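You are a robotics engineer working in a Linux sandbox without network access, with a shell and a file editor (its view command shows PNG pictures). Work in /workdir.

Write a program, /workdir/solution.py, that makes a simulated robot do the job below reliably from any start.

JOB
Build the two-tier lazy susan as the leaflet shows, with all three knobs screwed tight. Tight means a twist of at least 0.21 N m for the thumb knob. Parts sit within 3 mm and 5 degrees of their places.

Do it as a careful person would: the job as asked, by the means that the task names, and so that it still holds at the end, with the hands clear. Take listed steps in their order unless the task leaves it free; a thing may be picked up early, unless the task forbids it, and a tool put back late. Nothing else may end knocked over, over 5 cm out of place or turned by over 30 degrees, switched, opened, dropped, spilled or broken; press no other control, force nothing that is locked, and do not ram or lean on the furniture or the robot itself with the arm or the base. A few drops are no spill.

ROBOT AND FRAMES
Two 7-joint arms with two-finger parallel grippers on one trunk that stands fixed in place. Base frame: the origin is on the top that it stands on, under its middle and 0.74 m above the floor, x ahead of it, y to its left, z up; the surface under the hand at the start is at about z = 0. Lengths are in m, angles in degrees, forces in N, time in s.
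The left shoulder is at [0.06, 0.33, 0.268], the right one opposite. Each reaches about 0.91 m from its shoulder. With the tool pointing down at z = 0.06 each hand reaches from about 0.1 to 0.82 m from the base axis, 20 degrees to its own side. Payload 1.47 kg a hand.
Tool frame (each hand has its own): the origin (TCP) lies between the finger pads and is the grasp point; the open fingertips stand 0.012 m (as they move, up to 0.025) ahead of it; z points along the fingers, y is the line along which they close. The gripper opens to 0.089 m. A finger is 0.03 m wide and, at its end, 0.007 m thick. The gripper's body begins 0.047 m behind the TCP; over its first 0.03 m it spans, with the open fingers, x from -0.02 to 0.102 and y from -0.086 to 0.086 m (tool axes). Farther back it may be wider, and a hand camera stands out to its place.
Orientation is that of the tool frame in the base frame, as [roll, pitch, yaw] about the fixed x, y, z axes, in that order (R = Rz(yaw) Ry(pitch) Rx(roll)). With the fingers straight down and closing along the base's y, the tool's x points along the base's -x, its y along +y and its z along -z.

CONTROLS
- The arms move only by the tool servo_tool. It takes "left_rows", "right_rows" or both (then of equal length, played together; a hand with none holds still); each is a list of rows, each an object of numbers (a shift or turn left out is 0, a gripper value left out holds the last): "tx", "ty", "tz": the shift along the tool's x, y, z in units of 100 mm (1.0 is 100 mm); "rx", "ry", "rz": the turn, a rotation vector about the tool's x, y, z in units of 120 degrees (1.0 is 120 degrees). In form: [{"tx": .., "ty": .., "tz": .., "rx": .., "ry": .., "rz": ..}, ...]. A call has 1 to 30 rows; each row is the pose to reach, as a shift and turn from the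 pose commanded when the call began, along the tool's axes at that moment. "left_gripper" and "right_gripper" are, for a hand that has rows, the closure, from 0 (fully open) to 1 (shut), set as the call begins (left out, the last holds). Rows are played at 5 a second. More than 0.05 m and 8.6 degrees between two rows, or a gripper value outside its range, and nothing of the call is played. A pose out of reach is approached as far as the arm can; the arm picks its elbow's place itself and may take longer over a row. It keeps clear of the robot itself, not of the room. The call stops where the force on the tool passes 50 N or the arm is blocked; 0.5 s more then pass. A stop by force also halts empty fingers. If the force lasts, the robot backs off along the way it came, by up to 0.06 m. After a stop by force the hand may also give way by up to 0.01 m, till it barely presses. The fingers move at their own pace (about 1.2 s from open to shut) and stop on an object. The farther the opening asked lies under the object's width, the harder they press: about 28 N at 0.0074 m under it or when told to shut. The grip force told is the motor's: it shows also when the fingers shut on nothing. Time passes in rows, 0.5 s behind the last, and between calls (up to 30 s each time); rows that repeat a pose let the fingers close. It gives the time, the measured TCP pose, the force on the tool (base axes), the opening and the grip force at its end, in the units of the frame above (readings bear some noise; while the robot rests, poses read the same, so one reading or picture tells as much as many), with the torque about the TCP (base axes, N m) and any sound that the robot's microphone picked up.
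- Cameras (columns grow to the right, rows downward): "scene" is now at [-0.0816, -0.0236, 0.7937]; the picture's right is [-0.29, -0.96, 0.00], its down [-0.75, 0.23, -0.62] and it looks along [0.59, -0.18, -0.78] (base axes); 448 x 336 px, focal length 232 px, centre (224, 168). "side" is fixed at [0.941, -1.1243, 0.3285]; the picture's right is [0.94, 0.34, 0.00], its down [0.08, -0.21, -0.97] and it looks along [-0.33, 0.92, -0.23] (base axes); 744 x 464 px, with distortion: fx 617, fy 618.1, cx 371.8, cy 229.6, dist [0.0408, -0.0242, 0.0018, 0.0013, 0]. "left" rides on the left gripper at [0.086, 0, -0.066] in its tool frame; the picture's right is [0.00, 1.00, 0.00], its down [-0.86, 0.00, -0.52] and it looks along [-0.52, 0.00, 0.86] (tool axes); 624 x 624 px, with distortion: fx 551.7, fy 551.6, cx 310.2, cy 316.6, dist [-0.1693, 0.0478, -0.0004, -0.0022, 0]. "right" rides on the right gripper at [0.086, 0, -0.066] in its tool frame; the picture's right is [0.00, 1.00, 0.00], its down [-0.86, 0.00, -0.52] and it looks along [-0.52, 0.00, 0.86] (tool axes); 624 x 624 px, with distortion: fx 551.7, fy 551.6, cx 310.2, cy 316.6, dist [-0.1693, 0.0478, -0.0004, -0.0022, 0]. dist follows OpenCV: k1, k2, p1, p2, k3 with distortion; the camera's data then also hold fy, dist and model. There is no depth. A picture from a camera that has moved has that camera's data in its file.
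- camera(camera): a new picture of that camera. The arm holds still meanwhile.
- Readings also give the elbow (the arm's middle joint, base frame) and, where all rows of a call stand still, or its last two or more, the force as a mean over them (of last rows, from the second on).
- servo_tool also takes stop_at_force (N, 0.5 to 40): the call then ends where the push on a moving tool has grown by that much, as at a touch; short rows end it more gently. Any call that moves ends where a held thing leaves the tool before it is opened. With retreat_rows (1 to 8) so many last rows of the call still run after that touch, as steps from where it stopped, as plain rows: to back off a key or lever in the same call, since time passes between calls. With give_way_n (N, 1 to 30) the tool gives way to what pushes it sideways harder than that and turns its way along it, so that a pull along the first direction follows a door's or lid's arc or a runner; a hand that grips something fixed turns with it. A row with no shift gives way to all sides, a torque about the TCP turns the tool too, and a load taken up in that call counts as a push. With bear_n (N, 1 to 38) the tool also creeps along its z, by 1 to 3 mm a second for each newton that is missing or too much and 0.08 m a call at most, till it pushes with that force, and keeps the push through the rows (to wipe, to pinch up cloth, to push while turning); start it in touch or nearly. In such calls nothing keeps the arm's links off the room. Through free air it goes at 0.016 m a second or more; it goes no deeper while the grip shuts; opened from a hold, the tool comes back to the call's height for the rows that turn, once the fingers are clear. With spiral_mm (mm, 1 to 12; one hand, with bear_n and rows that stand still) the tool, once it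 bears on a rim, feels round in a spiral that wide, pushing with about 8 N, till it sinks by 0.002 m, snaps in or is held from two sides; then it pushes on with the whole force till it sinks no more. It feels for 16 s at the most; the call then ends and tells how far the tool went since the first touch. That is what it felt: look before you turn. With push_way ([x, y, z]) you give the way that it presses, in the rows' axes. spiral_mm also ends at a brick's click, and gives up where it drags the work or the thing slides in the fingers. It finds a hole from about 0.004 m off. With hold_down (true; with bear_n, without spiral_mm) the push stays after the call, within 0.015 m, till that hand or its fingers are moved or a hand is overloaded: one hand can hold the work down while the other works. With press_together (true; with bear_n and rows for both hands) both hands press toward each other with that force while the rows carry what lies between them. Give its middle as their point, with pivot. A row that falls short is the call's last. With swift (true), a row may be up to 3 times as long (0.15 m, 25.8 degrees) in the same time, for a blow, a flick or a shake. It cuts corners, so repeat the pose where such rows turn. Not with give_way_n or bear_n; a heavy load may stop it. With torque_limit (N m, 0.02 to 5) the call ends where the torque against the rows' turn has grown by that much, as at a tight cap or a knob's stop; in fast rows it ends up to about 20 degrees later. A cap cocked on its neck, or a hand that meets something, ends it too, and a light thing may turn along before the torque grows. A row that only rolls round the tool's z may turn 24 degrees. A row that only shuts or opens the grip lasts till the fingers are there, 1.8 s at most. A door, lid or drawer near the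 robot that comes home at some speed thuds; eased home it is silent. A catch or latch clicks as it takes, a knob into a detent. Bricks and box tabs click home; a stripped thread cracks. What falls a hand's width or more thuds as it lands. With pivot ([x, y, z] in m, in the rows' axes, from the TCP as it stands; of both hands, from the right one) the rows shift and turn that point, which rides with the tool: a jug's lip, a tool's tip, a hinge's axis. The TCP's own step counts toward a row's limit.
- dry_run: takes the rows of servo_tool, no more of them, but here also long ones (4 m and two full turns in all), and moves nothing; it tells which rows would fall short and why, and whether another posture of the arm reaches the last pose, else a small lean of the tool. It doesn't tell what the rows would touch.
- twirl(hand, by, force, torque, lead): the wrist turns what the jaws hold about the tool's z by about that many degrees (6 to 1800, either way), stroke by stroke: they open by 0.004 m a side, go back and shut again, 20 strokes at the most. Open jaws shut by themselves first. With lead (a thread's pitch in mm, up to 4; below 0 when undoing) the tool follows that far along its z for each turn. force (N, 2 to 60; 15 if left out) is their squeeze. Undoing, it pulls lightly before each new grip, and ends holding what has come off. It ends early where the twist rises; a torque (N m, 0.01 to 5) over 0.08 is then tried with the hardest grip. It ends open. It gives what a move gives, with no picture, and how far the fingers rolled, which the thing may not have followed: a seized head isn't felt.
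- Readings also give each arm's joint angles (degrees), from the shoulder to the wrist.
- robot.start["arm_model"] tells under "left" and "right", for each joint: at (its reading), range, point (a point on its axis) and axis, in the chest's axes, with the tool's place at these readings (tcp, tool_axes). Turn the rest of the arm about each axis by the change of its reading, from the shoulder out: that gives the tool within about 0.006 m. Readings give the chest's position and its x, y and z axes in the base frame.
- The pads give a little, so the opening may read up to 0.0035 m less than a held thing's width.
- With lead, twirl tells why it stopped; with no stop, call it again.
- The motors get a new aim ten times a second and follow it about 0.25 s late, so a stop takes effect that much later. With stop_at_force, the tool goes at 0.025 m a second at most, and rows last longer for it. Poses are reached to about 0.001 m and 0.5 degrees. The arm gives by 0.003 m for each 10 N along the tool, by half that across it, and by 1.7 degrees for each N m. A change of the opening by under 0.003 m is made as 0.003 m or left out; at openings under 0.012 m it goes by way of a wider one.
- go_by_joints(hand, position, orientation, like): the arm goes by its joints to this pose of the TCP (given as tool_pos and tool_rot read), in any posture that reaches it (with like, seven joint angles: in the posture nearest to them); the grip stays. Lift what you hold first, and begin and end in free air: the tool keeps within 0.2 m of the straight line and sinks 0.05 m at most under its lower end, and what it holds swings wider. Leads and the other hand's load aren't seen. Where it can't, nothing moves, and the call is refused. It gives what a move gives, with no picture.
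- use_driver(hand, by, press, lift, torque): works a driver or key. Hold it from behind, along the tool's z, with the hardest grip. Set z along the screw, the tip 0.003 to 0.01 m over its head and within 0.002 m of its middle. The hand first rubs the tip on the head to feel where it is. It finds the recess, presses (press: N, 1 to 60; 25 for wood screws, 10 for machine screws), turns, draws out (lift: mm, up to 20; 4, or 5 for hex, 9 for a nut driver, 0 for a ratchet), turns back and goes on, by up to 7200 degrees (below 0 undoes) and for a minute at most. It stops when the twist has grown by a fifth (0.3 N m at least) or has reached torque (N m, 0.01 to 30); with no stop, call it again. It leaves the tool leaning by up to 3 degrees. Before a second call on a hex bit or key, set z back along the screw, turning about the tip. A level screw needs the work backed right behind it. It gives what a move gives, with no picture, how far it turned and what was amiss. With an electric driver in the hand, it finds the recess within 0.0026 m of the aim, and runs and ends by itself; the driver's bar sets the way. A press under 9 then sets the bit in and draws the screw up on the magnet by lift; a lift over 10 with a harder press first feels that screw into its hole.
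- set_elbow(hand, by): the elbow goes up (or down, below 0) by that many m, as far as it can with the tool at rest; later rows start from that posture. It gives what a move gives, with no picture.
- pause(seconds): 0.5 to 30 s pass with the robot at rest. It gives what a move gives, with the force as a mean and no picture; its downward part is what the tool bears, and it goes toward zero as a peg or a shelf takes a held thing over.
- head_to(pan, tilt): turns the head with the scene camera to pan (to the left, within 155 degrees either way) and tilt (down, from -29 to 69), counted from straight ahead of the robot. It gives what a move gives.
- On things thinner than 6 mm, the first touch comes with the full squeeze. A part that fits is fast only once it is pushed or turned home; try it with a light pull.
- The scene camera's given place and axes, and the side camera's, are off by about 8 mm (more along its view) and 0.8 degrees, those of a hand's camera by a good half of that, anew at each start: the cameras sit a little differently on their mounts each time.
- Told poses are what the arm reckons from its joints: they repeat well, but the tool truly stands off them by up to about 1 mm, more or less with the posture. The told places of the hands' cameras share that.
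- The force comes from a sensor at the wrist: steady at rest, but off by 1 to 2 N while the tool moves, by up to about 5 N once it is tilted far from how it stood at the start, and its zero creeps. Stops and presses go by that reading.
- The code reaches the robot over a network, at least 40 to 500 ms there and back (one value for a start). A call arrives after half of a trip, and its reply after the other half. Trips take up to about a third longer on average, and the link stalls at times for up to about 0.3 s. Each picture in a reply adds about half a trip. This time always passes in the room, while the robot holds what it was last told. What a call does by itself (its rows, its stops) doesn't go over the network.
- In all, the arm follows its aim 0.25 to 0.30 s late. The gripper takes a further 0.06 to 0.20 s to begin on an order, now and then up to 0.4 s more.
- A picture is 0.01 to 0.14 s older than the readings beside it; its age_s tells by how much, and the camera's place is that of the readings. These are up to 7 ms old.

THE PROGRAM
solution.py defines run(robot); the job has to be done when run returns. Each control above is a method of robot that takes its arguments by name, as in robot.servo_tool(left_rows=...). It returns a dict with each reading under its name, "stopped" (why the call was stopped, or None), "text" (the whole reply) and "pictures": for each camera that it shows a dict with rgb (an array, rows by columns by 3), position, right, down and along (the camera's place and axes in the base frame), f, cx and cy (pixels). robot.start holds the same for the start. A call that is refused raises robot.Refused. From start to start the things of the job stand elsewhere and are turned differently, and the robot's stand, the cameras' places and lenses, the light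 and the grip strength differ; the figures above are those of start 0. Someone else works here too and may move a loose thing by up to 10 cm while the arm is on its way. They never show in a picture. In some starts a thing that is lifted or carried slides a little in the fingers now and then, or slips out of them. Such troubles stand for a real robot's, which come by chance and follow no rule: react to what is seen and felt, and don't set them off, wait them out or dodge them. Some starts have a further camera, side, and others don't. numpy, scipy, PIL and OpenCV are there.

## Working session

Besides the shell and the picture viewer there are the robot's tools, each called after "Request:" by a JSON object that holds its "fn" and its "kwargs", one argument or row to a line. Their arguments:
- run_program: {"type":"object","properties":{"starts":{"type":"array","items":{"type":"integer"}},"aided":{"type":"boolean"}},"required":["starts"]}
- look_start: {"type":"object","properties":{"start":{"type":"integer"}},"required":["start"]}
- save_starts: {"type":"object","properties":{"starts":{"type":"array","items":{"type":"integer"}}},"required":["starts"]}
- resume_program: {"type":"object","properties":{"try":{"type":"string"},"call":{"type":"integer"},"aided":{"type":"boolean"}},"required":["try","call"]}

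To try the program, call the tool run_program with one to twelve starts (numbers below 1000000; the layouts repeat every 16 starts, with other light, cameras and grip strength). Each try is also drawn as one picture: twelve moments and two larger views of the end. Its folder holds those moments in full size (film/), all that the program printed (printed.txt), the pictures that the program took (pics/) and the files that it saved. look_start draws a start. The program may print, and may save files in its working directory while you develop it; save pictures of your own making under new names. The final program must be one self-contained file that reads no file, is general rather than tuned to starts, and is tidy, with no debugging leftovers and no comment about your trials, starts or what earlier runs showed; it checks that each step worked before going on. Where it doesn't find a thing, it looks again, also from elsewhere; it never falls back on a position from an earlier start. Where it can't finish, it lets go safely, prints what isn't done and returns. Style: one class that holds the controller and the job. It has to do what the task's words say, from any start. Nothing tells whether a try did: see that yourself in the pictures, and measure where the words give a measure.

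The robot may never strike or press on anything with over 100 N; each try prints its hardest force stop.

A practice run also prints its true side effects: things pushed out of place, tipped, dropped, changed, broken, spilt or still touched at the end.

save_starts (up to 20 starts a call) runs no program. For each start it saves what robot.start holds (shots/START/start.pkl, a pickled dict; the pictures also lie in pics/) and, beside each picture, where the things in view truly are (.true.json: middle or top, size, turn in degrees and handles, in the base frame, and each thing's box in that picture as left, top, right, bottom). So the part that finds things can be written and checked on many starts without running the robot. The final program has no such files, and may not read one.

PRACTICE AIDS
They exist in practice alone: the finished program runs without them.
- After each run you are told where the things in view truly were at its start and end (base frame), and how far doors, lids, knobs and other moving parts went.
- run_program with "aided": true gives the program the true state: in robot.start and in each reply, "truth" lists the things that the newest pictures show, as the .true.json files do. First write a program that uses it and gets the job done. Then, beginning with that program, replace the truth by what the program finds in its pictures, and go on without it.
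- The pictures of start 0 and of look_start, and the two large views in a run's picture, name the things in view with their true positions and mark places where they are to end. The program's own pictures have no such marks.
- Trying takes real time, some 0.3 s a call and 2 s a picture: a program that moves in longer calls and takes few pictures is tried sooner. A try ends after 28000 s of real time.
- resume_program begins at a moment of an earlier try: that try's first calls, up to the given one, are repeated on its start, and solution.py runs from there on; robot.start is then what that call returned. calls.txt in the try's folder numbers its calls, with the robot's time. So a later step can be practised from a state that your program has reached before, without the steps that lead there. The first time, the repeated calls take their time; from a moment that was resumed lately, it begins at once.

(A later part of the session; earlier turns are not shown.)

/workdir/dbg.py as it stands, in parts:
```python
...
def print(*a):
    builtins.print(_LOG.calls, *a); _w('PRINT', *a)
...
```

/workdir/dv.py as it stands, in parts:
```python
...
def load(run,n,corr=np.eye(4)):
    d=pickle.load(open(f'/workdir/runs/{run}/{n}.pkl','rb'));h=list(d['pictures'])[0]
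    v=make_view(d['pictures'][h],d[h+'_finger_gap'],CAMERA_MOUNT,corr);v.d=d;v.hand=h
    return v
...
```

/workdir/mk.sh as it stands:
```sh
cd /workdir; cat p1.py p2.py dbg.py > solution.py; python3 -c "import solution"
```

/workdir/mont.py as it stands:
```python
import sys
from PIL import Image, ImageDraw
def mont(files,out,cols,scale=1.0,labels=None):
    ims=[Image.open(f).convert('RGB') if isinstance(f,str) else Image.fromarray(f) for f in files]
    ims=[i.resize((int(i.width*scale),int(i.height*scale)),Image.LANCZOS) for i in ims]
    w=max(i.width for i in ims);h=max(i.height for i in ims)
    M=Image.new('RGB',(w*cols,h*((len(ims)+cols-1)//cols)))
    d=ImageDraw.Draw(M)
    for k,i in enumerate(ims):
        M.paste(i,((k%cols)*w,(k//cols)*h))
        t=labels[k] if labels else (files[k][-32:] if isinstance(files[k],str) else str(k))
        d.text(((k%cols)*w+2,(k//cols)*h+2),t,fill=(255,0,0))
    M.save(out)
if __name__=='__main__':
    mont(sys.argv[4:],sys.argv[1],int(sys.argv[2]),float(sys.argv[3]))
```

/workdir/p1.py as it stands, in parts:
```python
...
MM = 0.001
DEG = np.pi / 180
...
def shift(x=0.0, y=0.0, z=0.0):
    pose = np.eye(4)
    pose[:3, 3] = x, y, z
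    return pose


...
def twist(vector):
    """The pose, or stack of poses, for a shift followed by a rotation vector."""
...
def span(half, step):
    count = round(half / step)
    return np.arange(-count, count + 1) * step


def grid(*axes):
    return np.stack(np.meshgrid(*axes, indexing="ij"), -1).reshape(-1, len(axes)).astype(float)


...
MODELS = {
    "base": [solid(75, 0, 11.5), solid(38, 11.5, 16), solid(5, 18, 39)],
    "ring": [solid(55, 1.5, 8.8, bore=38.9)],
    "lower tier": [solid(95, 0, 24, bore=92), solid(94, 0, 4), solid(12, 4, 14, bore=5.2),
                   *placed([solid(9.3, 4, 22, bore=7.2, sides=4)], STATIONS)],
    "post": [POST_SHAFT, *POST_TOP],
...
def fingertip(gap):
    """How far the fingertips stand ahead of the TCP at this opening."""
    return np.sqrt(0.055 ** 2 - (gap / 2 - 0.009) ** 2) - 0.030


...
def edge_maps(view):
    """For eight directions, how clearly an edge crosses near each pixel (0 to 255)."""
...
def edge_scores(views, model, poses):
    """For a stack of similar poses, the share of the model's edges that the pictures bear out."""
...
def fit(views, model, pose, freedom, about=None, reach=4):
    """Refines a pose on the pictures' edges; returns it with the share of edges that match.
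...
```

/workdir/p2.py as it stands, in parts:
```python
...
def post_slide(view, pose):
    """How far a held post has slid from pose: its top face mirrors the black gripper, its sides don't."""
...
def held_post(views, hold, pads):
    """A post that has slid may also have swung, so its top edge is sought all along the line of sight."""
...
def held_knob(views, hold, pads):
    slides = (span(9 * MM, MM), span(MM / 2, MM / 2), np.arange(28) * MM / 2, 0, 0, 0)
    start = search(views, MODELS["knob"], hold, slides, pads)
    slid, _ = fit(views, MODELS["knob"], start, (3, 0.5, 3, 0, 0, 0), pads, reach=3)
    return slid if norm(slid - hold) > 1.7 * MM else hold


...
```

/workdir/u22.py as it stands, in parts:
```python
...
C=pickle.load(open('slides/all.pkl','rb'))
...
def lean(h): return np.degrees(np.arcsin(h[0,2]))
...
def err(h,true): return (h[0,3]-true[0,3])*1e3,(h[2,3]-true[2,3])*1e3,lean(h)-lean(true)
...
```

```bash
cd /workdir && grep -n "def held_post" p2.py && sed -n 228,520p p2.py
```

```text
251:def held_post(views, hold, pads):
    """Pose of a part that is expected within play of pose, or None if it isn't there."""
    model = [*MODELS[kind], *extras]
    if kind in DISCS:
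        found, quality, _ = fit_disc(views, model, pose, play, guests)
        return found if quality > 0.42 else None
    near = span(min(play, 0.006), MM)
    found = search(views, model, pose, (near, near, span(play, 1.5 * MM), 0, 0, 0))
    lean = 0.2 if abs(pose[2, 2]) > 0.999 else 4
    found, _ = fit(views, model, found, (3, 3, 3, lean, lean, 8 * (kind == "post")), found @ middle_of(kind), reach=6)
    telling = POST_END if kind == "post" and tilt_of(found) < 60 else model
    return found if edge_score(views, telling, found) > least else None


def post_slide(view, pose):
    """How far a held post has slid from pose: its top face mirrors the black gripper, its sides don't."""
    heights = np.arange(0.07, 0.104, MM / 4)
    face = apply(pose, grid(0, 0, heights)) + grid(0.006, span(2 * MM, MM), 0)[:, None]
    at = nearest(view, project(view, face))
    light = view.rgb[at].mean((0, 2))
    steps = np.flatnonzero((light[5:] < 0.65 * light[:-5]) & (view.hidden[at][2, 5:] == 0))
    return 0.0995 - heights[steps[0]] if len(steps) else 0.0


def held_post(views, hold, pads):
    """A post that has slid may also have swung, so its top edge is sought all along the line of sight."""
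    slide = post_slide(views[-1], hold)
    if slide < 0.004:
        return hold
    views = [view for view in views if abs(post_slide(view, hold) - slide) < 0.002]
    slid = hold @ shift(z=-slide)
    edge = shift(0.006) @ shift(*(slid @ shift(z=0.0995))[:3, 3])
    sight = (views[-1].pose - edge)[:3, 3]
    swung = edge @ twist(grid(0, 0, 0, span(1.5 * DEG, DEG / 2), span(12 * DEG, DEG / 2), 0)) @ inv(edge) @ slid
    poses = np.vstack([shift(*sight * depth / norm(sight)) @ swung for depth in span(0.014, MM)])
    start = poses[edge_scores(views, MODELS["post"], poses).argmax()]
    return fit(views, MODELS["post"], start, (2, 0.3, 2, 0.5, 2, 0), pads, reach=2)[0]


def held_knob(views, hold, pads):
    slides = (span(9 * MM, MM), span(MM / 2, MM / 2), np.arange(28) * MM / 2, 0, 0, 0)
    start = search(views, MODELS["knob"], hold, slides, pads)
    slid, _ = fit(views, MODELS["knob"], start, (3, 0.5, 3, 0, 0, 0), pads, reach=3)
    return slid if norm(slid - hold) > 1.7 * MM else hold


def held_upper_tier(views, hold, pads):
    """Hanging by its rim, the tier may sink, sag, swing and spin; only its holes show the spin."""
    plain = round_solids(MODELS["upper tier"])
    holes = MODELS["upper tier"][len(plain):]

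    def merit(poses):
        return 2 * edge_scores(views, plain, poses) + sum(edge_scores(views, [hole], poses) for hole in holes)

    sunk = pads @ twist(grid(0, 0, np.arange(9) * MM, span(6 * DEG, DEG), span(2 * DEG, DEG), 0)) @ inv(pads) @ hold
    spun = np.vstack(sunk[:, None] @ twist(grid(0, 0, 0, 0, 0, span(6 * DEG, DEG / 2))))
    kept, slid = (fit(views, plain + 4 * holes, start, (0.5, 0.7, 0.7, 2, 0.5, 1), pads, reach=5)[0]
                  for start in (hold, spun[merit(spun).argmax()]))
    return slid if merit(slid[None]) > merit(kept[None]) + 0.35 else kept


def held_pose(views, kind, hold):
    """Where the carried part sits in the tool frame, given where it sat when it was gripped."""
    views = [SimpleNamespace(**{**vars(view), "pose": inv(view.tool) @ view.pose}) for view in views]
    model, pads, newest = MODELS[kind], shift(z=fingertip(views[0].gap) - 0.005), views[-1:]
    if kind == "post":
        return held_post(views, hold, pads)
    if kind == "knob":
        return held_knob(newest, hold, pads)
    if kind == "upper tier":
        return held_upper_tier(newest, hold, pads)
    slides = (span(6 * MM, 1.5 * MM), span(MM, MM), np.arange(8) * MM, span(8 * DEG, DEG), span(8 * DEG, 2 * DEG), 0)
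    kept, slid = (fit(newest, model, start, (0.5, 0.7, 0.7, 2, 1, 1), pads, reach=6)
                  for start in (hold, search(newest, model, hold, slides, pads)))
    return slid[0] if slid[1] > kept[1] + 0.15 else kept[0]


# ---------------------------------------------------------------- the robot and its job

class LazySusanBuilder:
    """Works with one arm at a time. A step that fails raises RuntimeError and is tried again."""

    def __init__(self, robot):
        self.robot = robot
        self.reading, self.tools = {}, {}
        self.note(robot.start)
        self.hand = "left"
        self.mounts = {hand: told_mount(robot.start["pictures"][hand], self.tools[hand]) for hand in SIDES}
        self.corrections = {hand: np.eye(4) for hand in SIDES}
        self.load = None
        self.axis = None
        self.inspector = None
        self.built = {kind: [] for kind in SEATS}
        self.loose = {kind: [] for kind in GRASPS}
        self.leaflet = None
        self.swivels = dict.fromkeys(SIDES, 12)
        self.clutter = np.empty((0, 3))
        self.table = None
        self.homes = {}
        self.surveys = 0
        self.overview = []

    # ------------------------------------------------------------ moving

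    def note(self, reply):
        self.reading = reply
        for hand in SIDES:
            rotation = Rotation.from_euler("xyz", reply[hand + "_tool_rot"], degrees=True)
            self.tools[hand] = frame(reply[hand + "_tool_pos"], rotation)

    @property
    def tool(self):
        return self.tools[self.hand]

    @property
    def gap(self):
        return self.reading[self.hand + "_finger_gap"]

    def follow(self, poses, **options):
        """Plays the tool poses as rows; returns whether they all were played."""
        start = self.tool
        for first in range(0, len(poses), 30):
            some = poses[first:first + 30]
            rows = {self.hand + "_rows": [row(inv(start) @ pose) for pose in some]}
            self.note(self.robot.servo_tool(**rows, **options))
            if self.reading["stopped"]:
                return False
            start = some[-1]
        return True

    def glide(self, way, stride, **options):
        poses = [within_reach(self.hand, pose) for pose in eased(way, stride)]
        if not self.follow(poses + poses[-1:], **options):
            reason = self.reading["stopped"]
            if "blocked" in reason:
                reached = np.argmin([norm(pose - self.tool) for pose in poses])
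                self.follow(poses[reached::-1][:4])
            raise RuntimeError(f"a move was cut short: {reason}")
        slack = 0.005 + 0.012 * norm((way[-1] - way[0])[:3])
        if norm((self.tool - poses[-1])[:3, 3]) > slack or angle_between(self.tool, poses[-1]) > 3:
            raise RuntimeError("the arm fell short of its aim")

    def move(self, goal):
        """A short straight move close to things, which ends if the tool meets one."""
        self.glide([coordinates(self.hand, pose) for pose in (self.tool, goal)], 0.005, stop_at_force=12)

    def obstacles(self, but=None, assembly=True):
        things = [(kind, pose) for kind, poses in self.loose.items() for pose in poses if pose is not but]
        things += [(kind, self.axis @ seat) for kind, seats in self.built.items() for seat in seats if assembly]
        return np.vstack([self.clutter] + [apply(pose, CLOUDS[kind]) for kind, pose in things])

    def clearance(self, tools):
        """How far the hand and its load stay above everything known, at these tool poses."""
        points = hand_points(round(self.gap, 3))
        if self.load:
            slid = shift(z=SLACK.get(self.load.kind, 0)) @ self.load.hold
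            points = np.vstack([points, apply(slid, CLOUDS[self.load.kind])])
        return headroom(height_map(self.obstacles(), 0.014), np.array(tools), points, 0.03)

    def travel(self, goal):
        """Goes to goal on an arc over whatever is in the way; a load is kept back from the table's far edge."""
        start, end = (coordinates(self.hand, pose) for pose in (self.tool, goal))
        length = norm(end[:2] - start[:2]) + 0.1 * norm(end[3:] - start[3:])
        marks = np.linspace(0, length, 2 + int(length / 0.006))
        way = np.linspace(start, end, len(marks))
        if self.load:
            ramps = np.maximum(start[0] - 2.5 * marks, end[0] - (length - marks))
            way[:, 0] = np.minimum(way[:, 0], np.maximum(ramps, self.table.max_bound[0] - 0.11))
        needed = way[:, 2] + 0.014 - self.clearance([tool_at(place) for place in way])
        way[:, 2] = np.maximum(way[:, 2], (needed - np.abs(marks[:, None] - marks)).max(1))
        self.glide([start, *way, end], 0.022 if self.load else 0.04)

    def descend(self, depth, stride=MM, force=3.5):
        """Lowers the tool by depth or till it touches something; returns whether it touched."""
        drops = np.linspace(0, depth, 2 + int(depth / stride))[1:]
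        return not self.follow([shift(z=-drop) @ self.tool for drop in drops], stop_at_force=force)

    def grip(self, gap):
        self.follow([self.tool], **{self.hand + "_gripper": float(np.clip(1 - gap / FULL_GAP, 0, 1))})

    def room(self, hand, tool):
        return np.inf if self.leaflet is None else arm_room(hand, tool, self.swivels[hand], self.leaflet)

    def shoulder_angle(self, tool):
        return -SIDES[self.hand] * arm_shape(self.hand, tool, self.swivels[self.hand])[0]

    def set_posture(self, ahead, height):
        """Takes the arm by its joints to the working posture: elbow up, camera on the far side."""
        tool = reaching(self.hand, ahead, 0.51, height)
        first = self.shoulder_angle(tool)
        like = np.array([first, 8, -SIDES[self.hand] * ahead - first, 95, 0, 79, 0])
        self.note(self.robot.go_by_joints(hand=self.hand, position=tool[:3, 3].tolist(),
                                          orientation=[180, 0, float(ahead)], like=like.tolist()))

    def raise_elbow(self):
        """Brings the arm from its first posture to the working one."""
        x, y, z = self.tool[:3, 3]
        way = np.vstack([np.linspace((0, 0, 0), (0, 0, 0.38 - z), 6)[1:],
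                         np.linspace((0, 0, 0.38 - z), (0.5 - x, 0.33 * SIDES[self.hand] - y, 0.38 - z), 16)[1:]])
        self.follow([shift(*step) @ self.tool for step in way])
        self.set_posture(0, 0.36)

    def face(self, spot):
        """Swings the raised hand round toward spot and restores the working posture."""
        ahead = bearing(self.hand, spot)
        self.travel(reaching(self.hand, ahead, 0.51, 0.32))
        with suppress(self.robot.Refused):
            self.set_posture(ahead, 0.32)

    def park(self):
        self.face(shift(0.54, 0.5 * SIDES[self.hand]))

    def use(self, hand):
        """Makes this the working hand, with the other one parked."""
        if hand != self.hand:
            self.park()
        self.hand = hand
        if abs(self.reading[hand + "_joint angles"][0] - self.shoulder_angle(self.tool)) > 25:
            self.face(self.tool)

    # ------------------------------------------------------------ looking

    def look(self):
        picture = self.robot.camera(camera=self.hand)["pictures"][self.hand]
        view = make_view(picture, self.gap, self.mounts[self.hand], self.corrections[self.hand])
        self.tools[self.hand] = view.tool
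        return view

    def look_from(self, tool):
        """A view from this tool pose, or from as near to it as reach and obstacles allow."""
        for _ in range(2):
            tool = within_reach(self.hand, tool, 0.012)
            tool = max((drawn_back(self.hand, tool, distance) for distance in np.arange(9) * 0.008),
                       key=lambda option: min(self.room(self.hand, option), 0.01))
            tool = shift(z=max(0.022 - self.clearance(tool), 0)) @ tool
        self.travel(tool)
        return self.look()

    def look_at(self, spot, distance, heading, pitch=12):
        """A view of a spot; close to the shoulder the hand leans outward, so that the arm needn't fold up."""
        for lean in range(0, 30, 4):
            attitude = turn("yz", (lean, bearing(self.hand, spot))) @ pointing_down(heading, pitch)
            tool = shift(*(spot - attitude @ CAMERA_MOUNT @ shift(z=distance))[:3, 3]) @ attitude
            if recline(self.hand, tool) < 30:
                break
        return self.look_from(tool)

    def scan(self):
        """Views from high up along this arm's half of the table, from other places at each survey."""
        x, pitch, offset = [(0.55, 25, 0), (0.61, 13, 0.05), (0.52, 31, 0.025)][self.surveys % 3]
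        self.grip(FULL_GAP)
        return [self.look_from(shift(x, y * SIDES[self.hand], 0.34) @ pointing_down(0, pitch))
                for y in np.linspace(0.06, 0.6, 5) + offset]

    def calibrate(self, kind, pose):
        """Finds how the camera sits on this hand from views of a part from several sides."""
        sights = []
        for heading, pitch, distance in ((-85, 8, 0.3), (0, 22, 0.33), (85, 8, 0.3), (0, -5, 0.33)):
            view = self.look_at(pose, distance, heading, pitch)
            own = refit([view], kind, pose, play=0.02)
            if own is None:
                raise RuntimeError(f"the {kind} isn't where it was")
            points, uv, normals = model_edges(view, MODELS[kind], inv(view.pose) @ own)
            shown = view.hidden[nearest(view, uv)] == 0
            sights.append((view, points[shown], uv[shown], normals[shown]))

        def misfit(x):
            errors = [((pixels(view, apply(inv(view.told @ twist(x[:6])) @ pose @ twist(x[6:]), points)) - uv)
                       * normals).sum(1) for view, points, uv, normals in sights]
            return np.concatenate([*errors, x * np.repeat((200, 150, 10, 10), 3)])

        best = least_squares(misfit, np.zeros(12), x_scale=MM)
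        if np.std(best.fun) > 0.8:
            raise RuntimeError(f"the views of the {kind} disagree")
        self.corrections[self.hand] = twist(best.x[:6])

    def find_surroundings(self):
        views = []
        for hand, side in SIDES.items():
            self.use(hand)
            for y in (0.06, 0.4):
                spot = shift(0.5, (y + 0.05 * (self.surveys % 3)) * side, 0.36)
                views.append(self.look_from(spot @ pointing_down(0, -3)))
        self.leaflet = find_leaflet(views)
        if self.leaflet is None:
            raise RuntimeError("the leaflet wasn't seen")
        self.clutter = np.vstack([leaflet_points(self.leaflet), find_cloth(views)])
        self.swivels = {hand: best_swivel(hand, self.leaflet) for hand in SIDES}

    def get_ready(self):
        """Finds the obstacles, calibrates both cameras and takes stock of the parts."""
        if self.leaflet is None:
            self.find_surroundings()
        overview = []
```

```bash
cd /workdir && sed -n 520,845p p2.py
```

```text
        overview = []
        for hand in sorted(SIDES, key=lambda hand: hand != self.hand):
            self.use(hand)
            views = self.scan()
            self.mask_clutter(views)
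            half = (0.56, 0.3 * SIDES[hand], 0.28, 0.45)
            discs = self.find_discs(views, ("lower tier", "upper tier", "base"), half)
            if not discs:
                raise RuntimeError(f"the {hand} camera saw no part")
            gauge = min(discs, key=lambda kind: apart(discs[kind], shift(0.5, half[1])) + (kind == "base"))
            self.calibrate(gauge, discs[gauge])
            for view in views:
                correct_view(view, self.corrections[hand])
            overview += views
        self.take_stock(overview)
        self.homes = {kind: levelled(pose) for kind in DISCS[1:] for pose in self.loose[kind]}
        ground = [shift(-0.09, y) @ home for home in self.homes.values() for y in (-0.09, 0.09)]
        self.table = Delaunay([pose[:2, 3] for pose in sum(self.loose.values(), [self.axis, *ground])])
        holders = [apply(pose, cloud([solid(12, 0, 12, sides=4)], 4 * MM)) for pose in self.loose["post"]]
        self.clutter = np.vstack([self.clutter, find_cloth(overview), *holders])

    def mask_clutter(self, views):
        for view in views:
            view.hidden |= cloth_mask(view)
            points = leaflet_points(self.leaflet)[::7]
            ahead = apply(inv(view.pose), points)
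            points = points[norm(ahead[:, :2], axis=1) < 1.1 * ahead[:, 2]]
            if len(points):
                paint(view.hidden, view, points)

    @staticmethod
    def find_discs(views, kinds, region):
        found = {}
        for kind in kinds:
            pose = find_disc([without(view, found.items()) for view in views], MODELS[kind], region)
            if pose is not None:
                found[kind] = pose
        return found

    def lacking(self, kind):
        return len(SEATS[kind]) - len(self.built[kind])

    def take_stock(self, views):
        """Finds what is built so far and all the parts that are still loose."""
        self.mask_clutter(views)
        self.overview = views
        for view in views:
            edge_maps(view)
        kinds = [kind for kind in ("lower tier", "upper tier", "ring") if self.lacking(kind)]
        carousel = [("lower tier", self.axis @ seat) for seat in self.built["lower tier"]]
        kinds += [] if carousel else ["base"]
        discs = self.find_discs([without(view, carousel) for view in views], kinds, WORK_AREA)
        if "base" in discs:
            self.axis, self.built["base"] = levelled(discs["base"]), SEATS["base"]
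        elif self.axis is None:
            raise RuntimeError("the base wasn't seen")
        for kind in DISCS[1:]:
            self.loose[kind] = [discs[kind]] if kind in discs else []
        if carousel:
            self.find_carousel(views)
        self.loose["knob"] = self.off_seats("knob", find_knobs(views, WORK_AREA))
        self.loose["post"] = self.find_loose_posts(views) if self.lacking("post") else []

    def post_sightings(self, views):
        """Yields lists of posts, clear ones before faint ones. The base's centre pin is none."""
        standing = [pose for pose in standing_posts(views, WORK_AREA) if apart(pose, self.axis) > 0.01]
        yield find_posts(views, standing, 0.44)
        fallen = list(fallen_posts(views, WORK_AREA))
        yield find_posts(views, fallen, 0.53)
        yield tucked_posts(views, self.axis @ SEATS["lower tier"][0])
        yield find_posts(views, standing, 0.36)
        yield find_posts(views, fallen, 0.46)

    def find_loose_posts(self, views):
        """As many posts as are lacking, if the views show them."""
        posts = []
        for sighted in self.post_sightings(views):
            posts += [pose for pose in self.off_seats("post", sighted)
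                      if all(apart(pose, other) > 0.01 for other in posts)]
            if len(posts) >= self.lacking("post"):
                break
        return posts[:self.lacking("post")]

    def find_carousel(self, views):
        """Follows a shift of the assembly, unless it is hidden under an upper tier that lies askew on the posts."""
        deck = self.top_deck()
        region = (*self.axis[:2, 3], 0.1, 0.1)
        if deck == "lower tier" and not self.loose["upper tier"]:
            perched = find_disc(views, MODELS["upper tier"], region, 0.136)
            if perched is not None:
                self.loose["upper tier"] = [perched]
                return
        pose = find_disc(views, round_solids(MODELS[deck]), region, SEATS[deck][0][2, 3])
        if pose is not None:
            self.axis = shift(*(pose - self.axis)[:2, 3]) @ self.axis

    def top_deck(self):
        return "upper tier" if self.built["upper tier"] else "lower tier"

    def survey(self):
        views = []
        for hand in sorted(SIDES, key=lambda hand: hand != self.hand):
            self.use(hand)
            views += self.scan()
        self.take_stock(views)

    def rise(self, kind, pose):
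        """How far a part stands above the height of its seat."""
        return (pose - self.axis @ SEATS[kind][0])[2, 3]

    def off_seats(self, kind, poses):
        """Those of the poses that are nowhere near a seat, however the carousel is turned."""
        return [pose for pose in poses if abs(apart(pose, self.axis) - SEATS[kind][0][0, 3]) > 0.01
                or abs(self.rise(kind, pose)) > 0.025 or tilt_of(pose) > 20]

    def is_seated(self, kind, pose):
        return tilt_of(pose) < 3 and self.rise(kind, pose) < (0.0035 if kind in DISCS else 0.0095)

    def inspect(self, kind):
        """Measures the assembly from close by and notes which parts of this kind are in place."""
        support = SUPPORT[kind]
        self.grip(FULL_GAP)
        spot = self.axis @ shift(z=SEATS[support][0][2, 3] + 0.04 * (support == "lower tier"))
        swing = 45 + 10 * (self.surveys % 3)
        views = [self.look_at(spot, 0.25, heading, 15) for heading in (swing, -swing)]
        self.loose[kind] = self.off_seats(kind, self.loose[kind])
        if kind.endswith("tier"):
            self.inspect_tier(views, kind)
        else:
            self.inspect_seats(views, kind)
        self.inspector = self.hand

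    def inspect_tier(self, views, kind):
        pose = refit(views, kind, self.axis @ SEATS[kind][0], 0.009, self.standing_on(kind))
        self.built[kind] = []
        if pose is None:
            self.measure_deck(views, SUPPORT[kind])
        elif self.is_seated(kind, pose):
            self.built[kind] = SEATS[kind]
            self.follow_deck(pose)
        else:
            self.loose[kind] = [pose]

    def inspect_seats(self, views, kind):
        deck = SUPPORT[kind]
        vacant = [inv(self.axis @ SEATS[deck][0]) @ seat for seat in self.free_seats(kind)]
        self.measure_deck(views, deck, placed(MODELS[kind], vacant))
        self.built[kind] = []
        for seat in SEATS[kind]:
            pose = refit(views, kind, self.axis @ seat, 0.009, least=0.38 if kind == "knob" else 0.48)
            if pose is not None and self.is_seated(kind, pose) and apart(pose, self.axis @ seat) < 0.005:
                self.built[kind].append(seat @ shift(z=self.rise(kind, pose) * (kind == "knob")))
            elif pose is not None:
                self.loose[kind].insert(0, pose)
        self.measure_deck(views, deck)

    def measure_deck(self, views, deck, guests=()):
        seat = self.axis @ SEATS[deck][0]
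        pose = refit(views, deck, seat, 0.009, self.standing_on(deck), guests)
        if pose is None or tilt_of(pose) > 3:
            raise RuntimeError(f"the {deck} isn't where it was")
        self.follow_deck(pose)
        self.axis[2, 3] = np.clip(self.axis[2, 3] + pose[2, 3] - seat[2, 3], -0.002, 0.002)

    def follow_deck(self, pose):
        self.axis = shift(*pose[:2, 3], self.axis[2, 3]) @ turn("z", yaw_of(pose))

    def standing_on(self, deck):
        """The solids of fitted posts and knobs that show above a part, in that part's frame."""
        shapes = [shape for kind in ("post", "knob")
                  for shape in placed(MODELS[kind], [inv(SEATS[deck][0]) @ seat for seat in self.built[kind]])]
        return [shape for shape in shapes if shape.z1 > 0.008]

    # ------------------------------------------------------------ planning

    def free_seats(self, kind, turned=0):
        return [self.axis @ turn("z", turned) @ seat @ shift(z=RELEASE_HEIGHT.get(kind, 0))
                for seat in SEATS[kind] if all(apart(seat, taken) > 0.02 for taken in self.built[kind])]

    def maps(self, but=None, assembly=True):
        return [height_map(self.obstacles(but, assembly), margin) for margin in (0.004, 0.014)]

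    def strain(self, hand, tool, gap, maps, floor=0.0):
        """How awkward a tool pose is; infinite where the hand can't get there."""
        if -tool[2, 2] < np.cos(58 * DEG) or abs(tool[2, 1]) > 0.45:
            return np.inf
        lean = np.arccos(min(-tool[2, 2], 1))
        spare = min(spare_reach(hand, shift(z=z) @ tool) for z in (0, 0.05)) - 0.03 * lean ** 2
        if spare < 0.001 or recline(hand, shift(z=0.06) @ tool) > 36:
            return np.inf
        ahead = bearing(hand, tool) * DEG
        roll = abs(coordinates(hand, tool)[5] - ahead)
        tight, roomy = (headroom(heights, tool, hand_points(gap), floor) for heights in maps)
        room = self.room(hand, tool) - 0.02 * lean ** 2
        if tight < -0.001 or room < 0 or roll + lean / 2 > 150 * DEG:
            return np.inf
        outward = max(tool[:2, 2] @ (np.cos(ahead), np.sin(ahead)) - 0.2, 0)
        posture = 0.3 * roll ** 2 + 4 * lean + 4 * outward + 8 * abs(tool[2, 1])
        sunk = max(BOARD_HEIGHT + 0.002 - apply(tool, hand_points(gap))[:, 2].min(), 0)
        cramped = (120 * max(0.025 - room, 0)) ** 2 + 2 * (roomy < -0.001) + 250 * sunk
        return posture + 60 * max(0.02 - spare, 0) + cramped

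    def easiest(self, hand, kind, way, poses, maps):
        """The least strain of a grip on a part at any of these poses, and the equivalent pose that gives it."""
        spins = twist(grid(0, 0, 0, 0, 0, np.arange(0, 360, SYMMETRY[kind]) * DEG))
        floors = [apply(pose, CLOUDS[kind])[:, 2].min() for pose in poses]
        options = [(self.strain(hand, spun @ way.tool, way.width + 0.016, maps, floor), spun)
                   for pose, floor in zip(poses, floors) for spun in pose @ spins]
        return min(options, key=lambda option: option[0], default=(np.inf, None))

    def takes(self, kind, pose, maps):
        """The ways in which a hand can take a part: (hand, grip, strain, equivalent pose)."""
        options = [(hand, way, *self.easiest(hand, kind, way, [pose], maps))
                   for hand, way in product(SIDES, GRASPS[kind])]
        return [option for option in options if option[2] < np.inf]

    def plan(self, kind, pose, takes, targets, maps):
        """The easiest way for one hand to bring a part to one of the targets, or None."""
        plans = []
        for hand, way, cost, source in takes:
            more, target = self.easiest(hand, kind, way, targets, maps)
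            if more < np.inf:
                spin = inv(pose) @ source
                cost += more + way.cost + 0.5 * (hand != self.hand)
                plans.append(Plan(cost, hand, kind, pose, spin @ way.tool, way.width, target @ inv(spin)))
        return min(plans, key=lambda plan: plan.cost, default=None)

    def bare_places(self, kind, attitudes, toward, but=None):
        """Poses in which a part could be put down, nearest first; farther off, fewer spots are kept."""
        spots = [shift(x, y) for x, y in grid(np.arange(0.36, 0.72, 0.03), span(0.66, 0.03))
                 if (self.table.find_simplex(grid((x - 0.01, x + 0.04), y)) >= 0).all()]
        spots = sorted((spot for spot in spots if apart(spot, self.axis) > 0.18), key=lambda spot: apart(spot, toward))

        def fitting(spot, heights):
            poses = [resting(kind, spot @ attitude @ inv(middle_of(kind))) for attitude in attitudes]
            return [pose for pose in poses if headroom(heights, pose, CLOUDS[kind]) > 0
                    and looks_bare(self.overview, apply(pose, CLOUDS[kind]))]

        for margin in (0.03, 0.014):
            heights = height_map(self.obstacles(but), margin)
            places = list(filter(None, (fitting(spot, heights) for spot in spots)))
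            if len(places) > 5:
                break
        kept = (np.linspace(0, 1, 21) ** 2 * len(places)).astype(int)
        return [pose for number, poses in enumerate(places) if number in kept for pose in poses]

    def plan_aside(self, kind, pose, toward):
        """A plan to stand a part on a bare spot, or else to lay it down, at best so that it can be stood up next."""
        maps = self.maps(but=pose)
        on_side = [turn("yz", (90, angle)) for angle in range(0, 360, 30) if kind not in DISCS]
        stands, lies = (self.bare_places(kind, attitudes, toward, pose) for attitudes in ([np.eye(4)], on_side))
        if kind in self.homes and headroom(maps[0], self.homes[kind], CLOUDS[kind]) > 0:
            stands.append(self.homes[kind])
        takes, rated = self.takes(kind, pose, maps), []
        for plan in filter(None, (self.plan(kind, pose, takes, [place], maps) for place in stands + lies)):
            cost = plan.cost + 25 * apart(plan.target, toward)
            if tilt_of(plan.target) > 20:
                if any(other < cost + 5 for other, _ in rated):
                    continue
                roomy, near = [maps[1]] * 2, sorted(stands, key=lambda place: apart(place, plan.target))[:5]
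                sequel = self.plan(kind, plan.target, self.takes(kind, plan.target, roomy), near, roomy)
                cost += 5 + sequel.cost if sequel else 16 + 60 * abs(plan.target[1, 3])
            rated.append((cost, plan))
        return min(rated, key=lambda pair: pair[0], default=(0, None))[1]

    # ------------------------------------------------------------ handling parts

    def pick(self, plan):
        """Looks at the part from two sides, grips it and lifts it clear."""
        kind, pose, opening = plan.kind, plan.pose, plan.width + 0.016
        self.use(plan.hand)
        if self.room(self.hand, pose @ plan.grasp) < 0.05:
            self.face(pose)
        top = apply(pose, CLOUDS[kind])[:, 2].max()
        lift = shift(z=top + 0.015 - apply(pose @ plan.grasp, hand_points(opening))[:, 2].min())
        roomy = headroom(self.maps()[1], lift @ pose @ plan.grasp, hand_points(0.06)) > 0.005
        self.grip(0.06 if roomy else opening)
        heading = coordinates(self.hand, pose @ plan.grasp)[5] / DEG - bearing(self.hand, pose)
        distance = 0.26 if kind.endswith("tier") else 0.2
        views = [self.look_at(pose @ middle_of(kind), distance, heading - np.copysign(60, heading), 5)]
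        for _ in range(4):
            pose = refit(views, kind, pose)
            if pose is None or refit(views[-1:], kind, pose, play=MM) is None:
                raise RuntimeError(f"the {kind} isn't where it was")
            if len(views) > 1 and apart(pose @ plan.grasp, self.tool) < 0.003:
                break
            self.travel(lift @ pose @ plan.grasp)
            views.append(self.look())
        self.move(lift @ pose @ plan.grasp)
        if apart(pose @ plan.grasp, self.tool) > 0.004:
            raise RuntimeError(f"the {kind} is out of reach")
        self.grip(opening)
        force = self.steady_force()
        if self.descend(lift[2, 3], 3 * MM, 5) and self.tool[2, 3] > (pose @ plan.grasp)[2, 3] + 0.0035:
            raise RuntimeError(f"the fingers met something above the {kind}")
        self.grip(0)
        if abs(self.gap - plan.width) > min(0.004, plan.width / 2):
            raise RuntimeError(f"the fingers didn't close on the {kind}")
        hold = inv(self.look().tool) @ pose
        hold = shift(y=-(hold @ plan.grasp)[1, 3]) @ hold
        if plan.width < 0.005:
            hold = shift(z=0.02) @ turn("x", np.copysign(RIM_SAG, hold[1, 3])) @ shift(z=-0.02) @ hold
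        self.load = SimpleNamespace(kind=kind, gripped=hold, hold=hold, width=self.gap, origin=pose, views=[])
        self.loose[kind] = [other for other in self.loose[kind] if other is not plan.pose]
        if kind in TRIAL_PULLS and self.rides(kind, pose) and self.is_fast(force):
            self.release()
            raise RuntimeError(f"the {kind} is fast on the carousel")
        if self.built["lower tier"]:
            self.draw_out(apply(pose, CLOUDS[kind]) - self.axis[:3, 3])
        self.move(shift(z=0.028) @ self.tool)

    def draw_out(self, points):
        """Slides the gripped part, given by its points from the carousel's axis, out from under the lower tier."""
        radii = np.where(points[:, 2] < 0.02, norm(points[:, :2], axis=1), np.inf)
        if radii.min() < 0.1:
            self.move(shift(*points[radii.argmin(), :2] * (0.106 / radii.min() - 1), 0.001) @ self.tool)

    def holding(self):
        return self.load is not None and self.gap > self.load.width / 2

    def check_grip(self):
        if not self.holding():
            raise RuntimeError(f"the {self.load.kind} slipped out of the fingers")

    def check_load(self):
        """Makes sure that the part is still held and sees how it sits in the fingers."""
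```

```bash
cd /workdir && sed -n 845,885p p2.py && grep -n "def edge_scores" -A22 p1.py && grep -n "^def fit(" -A32 p1.py && grep -n "^def search" -A12 p1.py
```

```text
        """Makes sure that the part is still held and sees how it sits in the fingers."""
        self.check_grip()
        load = self.load
        load.views = [*load.views[-1:], self.look()]
        load.hold = held_pose(load.views, load.kind, load.gripped)
        return load.views[-1]

    def steady_force(self):
        self.note(self.robot.pause(seconds=1))
        return np.array(self.reading[self.hand + "_wrist_force"])

    def is_fast(self, unloaded):
        """Tries the load with a light pull, and takes the pull back if the carousel holds on to it."""
        start, (height, weight) = self.tool, TRIAL_PULLS[self.load.kind]
        self.move(shift(z=height) @ start)
        fast = norm((self.steady_force() - unloaded) / (1.6, 1.6, weight)) > 1
        if fast:
            self.move(start)
        return fast

    def lower_load(self, target, height):
        """Lowers the load from height onto target; returns whether it went home without catching."""
        kind = self.load.kind
        self.move(shift(z=height) @ target @ inv(self.load.hold))
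        force, torque = self.steady_force(), self.torque()
        self.descend(height + 0.004)
        levered = kind == "upper tier" and norm(self.torque() - torque) > 0.22
        home = (self.tool @ self.load.hold - target)[2, 3] < CAUGHT[kind] and not levered
        return home or kind == "knob" and self.is_fast(force)

    def release(self):
        """Opens the fingers and lifts them off the part."""
        self.check_grip()
        kind, pose = self.load.kind, self.tool @ self.load.hold
        self.loose[kind].insert(0, pose)
        self.grip(self.load.width + 0.011)
        self.load = None
        lowest = apply(self.tool, hand_points(round(self.gap, 3)))[:, 2].min()
        self.move(shift(z=apply(pose, CLOUDS[kind])[:, 2].max() + 0.015 - lowest) @ self.tool)

    def seat_load(self, target):
365:def edge_scores(views, model, poses):
366-    """For a stack of similar poses, the share of the model's edges that the pictures bear out."""
367-    found, seen = np.zeros(len(poses)), np.zeros(len(poses))
368-    extent = max(np.hypot(shape.x, shape.y) + shape.radius for shape in model)
369-    for view in views:
370-        to_camera = inv(view.pose) @ poses
371-        middle = to_camera[len(poses) // 2]
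372-        if norm(middle[:2, 3]) > 0.75 * middle[2, 3] + extent:
373-            continue
374-        points, _, normals = (edges[::1 + len(edges) // 150] for edges in model_edges(view, model, middle))
375-        ways = np.round(np.arctan2(normals[:, 1], normals[:, 0]) * 8 / np.pi).astype(int) % 8
376-        for first in range(0, len(poses) if len(points) else 0, 200):
377-            batch = slice(first, first + 200)
378-            at = nearest(view, pixels(view, apply(to_camera[batch], points)))
379-            shown = view.hidden[at] == 0
380-            found[batch] += (edge_maps(view)[(ways, *at)] * shown).mean(1) / 255
381-            seen[batch] += shown.mean(1)
382-    return found / (seen + 0.3)
383-
384-
385-def edge_score(views, model, pose):
386-    return edge_scores(views, model, pose[None])[0]
387-
412:def fit(views, model, pose, freedom, about=None, reach=4):
413-    """Refines a pose on the pictures' edges; returns it with the share of edges that match.
414-
415-    freedom is the doubt in the pose along (mm) and round (degrees) the axes of the frame about.
416-    """
417-    about = pose if about is None else about
418-    scale = np.multiply(freedom, [MM] * 3 + [DEG] * 3)
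419-    x, quality = np.zeros(6), 0.0
420-    for width in np.maximum(reach * 0.7 ** np.arange(7), 1.3):
421-        trials = about @ twist((x + 1e-3 * np.eye(7, 6, -1)) * scale) @ inv(about) @ pose
422-        matches = []
423-        for view in views:
424-            to_camera = inv(view.pose) @ trials
425-            points, uv, normals = model_edges(view, model, to_camera[0])
426-            shown = view.hidden[nearest(view, uv)] == 0
427-            if shown.sum() > 5:
428-                points, uv, normals = points[shown], uv[shown], normals[shown]
429-                slopes = 1e3 * ((pixels(view, apply(to_camera[1:], points)) - uv) * normals).sum(2).T
430-                matches.append((slopes, *find_edges(view, uv, normals, width)))
431-        if not matches:
432-            return pose, 0.0
433-        slopes, offsets, weights = (np.concatenate(column) for column in zip(*matches))
434-        step = np.zeros(6)
435-        for _ in range(4):
436-            trust = weights / (1 + ((slopes @ step - offsets) / (0.4 * width)) ** 2) / (1 + width) ** 2
437-            step = np.linalg.solve(slopes.T * trust @ slopes + np.eye(6), slopes.T * trust @ offsets - x)
438-        x += step
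439-        quality = float(np.mean(weights * np.exp(-0.5 * (slopes @ step - offsets) ** 2)))
440-    return about @ twist(x * scale) @ inv(about) @ pose, quality
441-
442-
443-def sweep(views, model, starts, region, step, count):
444-    """The best separate places for a model within region (x, y, half depth, half width)."""
389:def search(views, model, pose, axes, about=None):
390-    """The best of a grid of shifts and turns of pose, taken in the frame about."""
391-    about = pose if about is None else about
392-    poses = about @ twist(grid(*axes)) @ inv(about) @ pose
393-    return poses[edge_scores(views, model, poses).argmax()]
394-
395-
396-def find_edges(view, uv, normals, reach):
397-    """Offset along each normal to the likeliest edge, and that edge's weight (0 to 1)."""
398-    offsets = span(2 * reach + 1.5, 0.5)
399-    at = (uv[:, None] + normals[:, None] * offsets[:, None]).astype(np.float32)
400-    profile = cv2.remap(view.tone, at, None, cv2.INTER_LINEAR, borderMode=cv2.BORDER_REPLICATE)
401-    slope = norm(profile[:, 2:] - profile[:, :-2], axis=2)
```

```bash
cd /workdir && python3 - <<'E'
s=open('p2.py').read()
old=s[s.index("def held_post("):s.index("def held_knob(")]
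new='''def held_post(views, hold, pads):
    """A post that has slid may also have swung, so its top edge is sought all along the line of sight.

    Edges behind its foot can mimic a swing, so a swing counts only where it fits clearly better.
    """
    slide = post_slide(views[-1], hold)
    if slide < 0.004:
        return hold
    views = [view for view in views if abs(post_slide(view, hold) - slide) < 0.002]
    slid = hold @ shift(z=-slide)
    edge = shift(0.006) @ shift(*(slid @ shift(z=0.0995))[:3, 3])
    sight = (views[-1].pose - edge)[:3, 3]
    swings = grid(0, 0, 0, span(1.5 * DEG, DEG / 2), span(12 * DEG, DEG / 2), 0)
    swung = edge @ twist(swings) @ inv(edge) @ slid
    poses = np.array([shift(*sight * depth / norm(sight)) @ swung for depth in span(0.014, MM)])
    scores = edge_scores(views, MODELS["post"], np.vstack(poses)).reshape(poses.shape[:2])
    start = np.vstack(poses)[(scores - 0.01 * np.abs(swings[:, 4]) / DEG).argmax()]
    return fit(views, MODELS["post"], start, (2, 0.3, 2, 0.5, 2, 0), pads, reach=2)[0]


'''
open('p2.py','w').write(s.replace(old,new))
E
sh mk.sh
cat > u24.py <<'E'
exec(open('u22.py').read().split("if __name__")[0])
from multiprocessing import Pool
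def job(i):
    name,vs,g,true=C[i]
    out=[]
    sets={'a':[0],'b':[1],'ab':[0,1]}
    if len(vs)>2: sets.update(c=[2],bc=[1,2])
    for k,idx in sets.items():
        v=[vs[j] for j in idx]
        h=held_post(v,g,shift(z=fingertip(v[0].gap)-.005))
        out.append((name,k,err(h,true),abs(lean(true))>3))
    return out
if __name__=='__main__':
    with Pool(4) as p: R=sum(p.map(job,range(len(C))),[])
    bad=lambda e:abs(e[0])>2.5 or abs(e[1])>4.5 or abs(e[2])>3.2
    for n in (1,2):
        res=[r for r in R if len(r[1])==n]
        real=[r for r in res if r[0][0]=='0']; pure=[r for r in res if r[0][0]!='0' and not r[3]]; sw=[r for r in res if r[3]]
        print(n,' '.join('%s %d/%d'%(m,sum(bad(r[2]) for r in X),len(X)) for m,X in (('real',real),('pure',pure),('swung',sw))))
        for r in res:
            if bad(r[2]): print('   ',r[0],r[1],np.round(r[2],1))
E
nproc; time python3 u24.py; head -5 dv.py
```

```text
2
1 real 2/17 pure 0/30 swung 6/30
    038_start67 c [ 6.2 -6.4  0.9]
    040_start5 b [ 3.1 -3.8 -0.8]
    131/1 b [ 6.4  4.9 -7.2]
    135/2 b [ 7.6  1.9 -5.9]
    135/7 a [-2.5  3.3 -0.1]
    135/7 c [-2.6  3.3 -0. ]
    124 a [11.7  5.2 -8.7]
    124 b [ 8.4  5.  -6.8]
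2 real 0/11 pure 0/20 swung 2/20
    135/7 bc [-2.6  3.3 -0. ]
    124 ab [11.6  5.2 -8.7]
from p1 import *
import pickle,time
from mont import mont
np.set_printoptions(precision=2,suppress=True,linewidth=200)
def load(run,n,corr=np.eye(4)):
real	0m8.080s
user	0m13.345s
sys	0m1.132s
```

```bash
cd /workdir && cat > u25.py <<'E'
exec(open('u22.py').read().split("if __name__")[0])
D=pickle.load(open('slides/scores.pkl','rb'))
for name,poses,G,rec,true in D:
    if name[0]!='0' and abs(lean(true))<3 : continue
    line='%-14s lean %5.1f '%(name,lean(true))
    for k in ('ab','bc'):
        if k not in rec: continue
        for mode in ('mean','min'):
            r=rec[k][0] if mode=='min' else np.mean([rec[c][0] for c in k],0)
            flat=abs(G[:,2])<1.1*DEG
            i=r.argmax()
            line+=' | %s %s flat %.2f best %.2f @%5.1f'%(k,mode[:2],r[flat].max(),r[i],lean(poses[i]))
    print(line)
E
python3 u25.py
```

```text
038_start29    lean   0.1  | ab me flat 0.56 best 0.58 @ -4.4 | ab mi flat 0.53 best 0.54 @ -4.4 | bc me flat 0.55 best 0.55 @ -0.4 | bc mi flat 0.52 best 0.52 @  0.1
038_start67    lean  -0.2  | ab me flat 0.40 best 0.40 @  0.3 | ab mi flat 0.32 best 0.33 @ -9.2 | bc me flat 0.39 best 0.39 @  0.3 | bc mi flat 0.33 best 0.33 @  0.3
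039_start3     lean  -0.3  | ab me flat 0.55 best 0.55 @  0.2 | ab mi flat 0.53 best 0.53 @  0.2 | bc me flat 0.55 best 0.55 @ -0.3 | bc mi flat 0.53 best 0.53 @ -0.3
039_start6     lean   0.0  | ab me flat 0.63 best 0.63 @ -0.5 | ab mi flat 0.62 best 0.62 @ -0.5
040_start3     lean   0.2  | ab me flat 0.50 best 0.50 @ -1.3 | ab mi flat 0.46 best 0.46 @ -0.8 | bc me flat 0.50 best 0.51 @ -4.3 | bc mi flat 0.47 best 0.47 @ -4.3
040_start5     lean  -0.1  | ab me flat 0.43 best 0.44 @-10.6 | ab mi flat 0.36 best 0.38 @-10.6 | bc me flat 0.42 best 0.42 @-11.6 | bc mi flat 0.36 best 0.37 @ -3.6
131/1          lean   8.0  | ab me flat 0.50 best 0.57 @  7.0 | ab mi flat 0.48 best 0.56 @  7.0 | bc me flat 0.50 best 0.56 @  7.0 | bc mi flat 0.50 best 0.56 @  7.0
131/2          lean  -6.9  | ab me flat 0.53 best 0.60 @ -6.0 | ab mi flat 0.50 best 0.59 @ -7.0 | bc me flat 0.52 best 0.60 @ -7.5 | bc mi flat 0.51 best 0.59 @ -7.0
131/4          lean   8.2  | ab me flat 0.47 best 0.60 @  7.0 | ab mi flat 0.45 best 0.58 @  7.0 | bc me flat 0.47 best 0.60 @  7.0 | bc mi flat 0.45 best 0.59 @  7.0
131/5          lean   9.0  | ab me flat 0.48 best 0.59 @  8.5 | ab mi flat 0.46 best 0.57 @  8.5 | bc me flat 0.48 best 0.58 @  8.5 | bc mi flat 0.47 best 0.57 @  8.5
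131/7          lean   6.6  | ab me flat 0.50 best 0.58 @  6.0 | ab mi flat 0.48 best 0.57 @  6.0 | bc me flat 0.50 best 0.57 @  6.0 | bc mi flat 0.50 best 0.57 @  6.0
131/8          lean  -6.1  | ab me flat 0.54 best 0.62 @ -6.5 | ab mi flat 0.52 best 0.60 @ -6.5 | bc me flat 0.54 best 0.61 @ -6.5 | bc mi flat 0.53 best 0.61 @ -6.5
135/2          lean   6.6  | ab me flat 0.49 best 0.56 @  6.0 | ab mi flat 0.47 best 0.53 @  6.0 | bc me flat 0.49 best 0.55 @  6.0 | bc mi flat 0.48 best 0.53 @  6.0
135/7          lean   4.8  | ab me flat 0.43 best 0.52 @  7.5 | ab mi flat 0.41 best 0.49 @  7.5 | bc me flat 0.42 best 0.52 @  7.5 | bc mi flat 0.41 best 0.50 @  7.5
135/8          lean   4.4  | ab me flat 0.49 best 0.55 @  4.0 | ab mi flat 0.47 best 0.51 @  4.0 | bc me flat 0.49 best 0.54 @  4.0 | bc mi flat 0.47 best 0.52 @  4.0
124            lean   8.0  | ab me flat 0.58 best 0.60 @  7.0 | ab mi flat 0.55 best 0.59 @  6.5 | bc me flat 0.55 best 0.60 @  6.5 | bc mi flat 0.51 best 0.59 @  6.5
```

```bash
cd /workdir && grep -n "^def edge_maps" -A18 p1.py && grep -n "^def without" -A10 p1.py && python3 - <<'E'
s=open('p2.py').read()
old=s[s.index("def held_post("):s.index("def held_knob(")]
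new='''def held_post(views, hold, pads):
    """A post that has slid may also have swung, so its top edge is sought all along the line of sight.

    Edges behind the post can mimic a swing. So only those that all views share count, and a swing has to fit better.
    """
    slide = post_slide(views[-1], hold)
    if slide < 0.004:
        return hold
    views = [view for view in views if abs(post_slide(view, hold) - slide) < 0.002]
    shared = altered(views[-1], edges=np.min([edge_maps(view) for view in views], 0))
    slid = hold @ shift(z=-slide)
    edge = shift(0.006) @ shift(*(slid @ shift(z=0.0995))[:3, 3])
    sight = (shared.pose - edge)[:3, 3]
    swings = grid(0, 0, 0, span(1.5 * DEG, DEG / 2), span(12 * DEG, DEG / 2), 0)
    swung = edge @ twist(swings) @ inv(edge) @ slid
    poses = np.vstack([shift(*sight * depth / norm(sight)) @ swung for depth in span(0.014, MM)])
    scores = edge_scores([shared], MODELS["post"], poses).reshape(-1, len(swings)) - PRI * np.abs(swings[:, 4]) / DEG
    return fit(views, MODELS["post"], poses[scores.argmax()], (2, 0.3, 2, 0.5, 2, 0), pads, reach=2)[0]


'''
open('p2.py','w').write(s.replace(old,new))
E
grep -n "vars(view)" p1.py p2.py
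```

```text
337:def edge_maps(view):
338-    """For eight directions, how clearly an edge crosses near each pixel (0 to 255)."""
339-    if view.edges is None:
340-        dx, dy = (cv2.Sobel(view.tone, cv2.CV_32F, *order, scale=1 / 8) for order in ((1, 0), (0, 1)))
341-        xx, xy, yy = (dx * dx).sum(2), (dx * dy).sum(2), (dy * dy).sum(2)
342-        faint = max(0.08, 2.5 * float(np.sqrt(np.median(xx + yy))))
343-        ways = [(float(np.cos(a)), float(np.sin(a))) for a in np.arange(8) * np.pi / 8]
344-        slopes = [np.sqrt(np.abs(xx * c * c + xy * 2 * c * s + yy * s * s)) for c, s in ways]
345-        maps = []
346-        for k in range(8):
347-            clear = np.maximum(slopes[k] - 1.5 * slopes[k - 4], 0) ** 2
348-            near = cv2.dilate(255 * clear / (clear + faint ** 2), np.ones((3, 3), np.uint8))
349-            maps.append(cv2.GaussianBlur(near, (0, 0), 1).astype(np.uint8))
350-        view.edges = np.array(maps)
351-    return view.edges
352-
353-
354-# ---------------------------------------------------------------- fitting shapes to pictures
355-
305:def without(view, things):
306-    """A copy of the view in which these (kind, pose) things are masked out."""
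307-    masks = [silhouette(view, kind, pose, border=3) for kind, pose in things]
308-    return SimpleNamespace(**{**vars(view), "hidden": np.max([view.hidden, *masks], axis=0)})
309-
310-
311-def colour_mask(view, hues, saturation):
312-    hsv = cv2.cvtColor(cv2.blur(view.rgb, (5, 5)), cv2.COLOR_RGB2HSV)
313-    return cv2.inRange(hsv, (hues[0] // 2, int(255 * saturation), 20), (hues[1] // 2, 255, 255)) > 0
314-
315-
p1.py:308:    return SimpleNamespace(**{**vars(view), "hidden": np.max([view.hidden, *masks], axis=0)})
p2.py:295:    views = [SimpleNamespace(**{**vars(view), "pose": inv(view.tool) @ view.pose}) for view in views]
```

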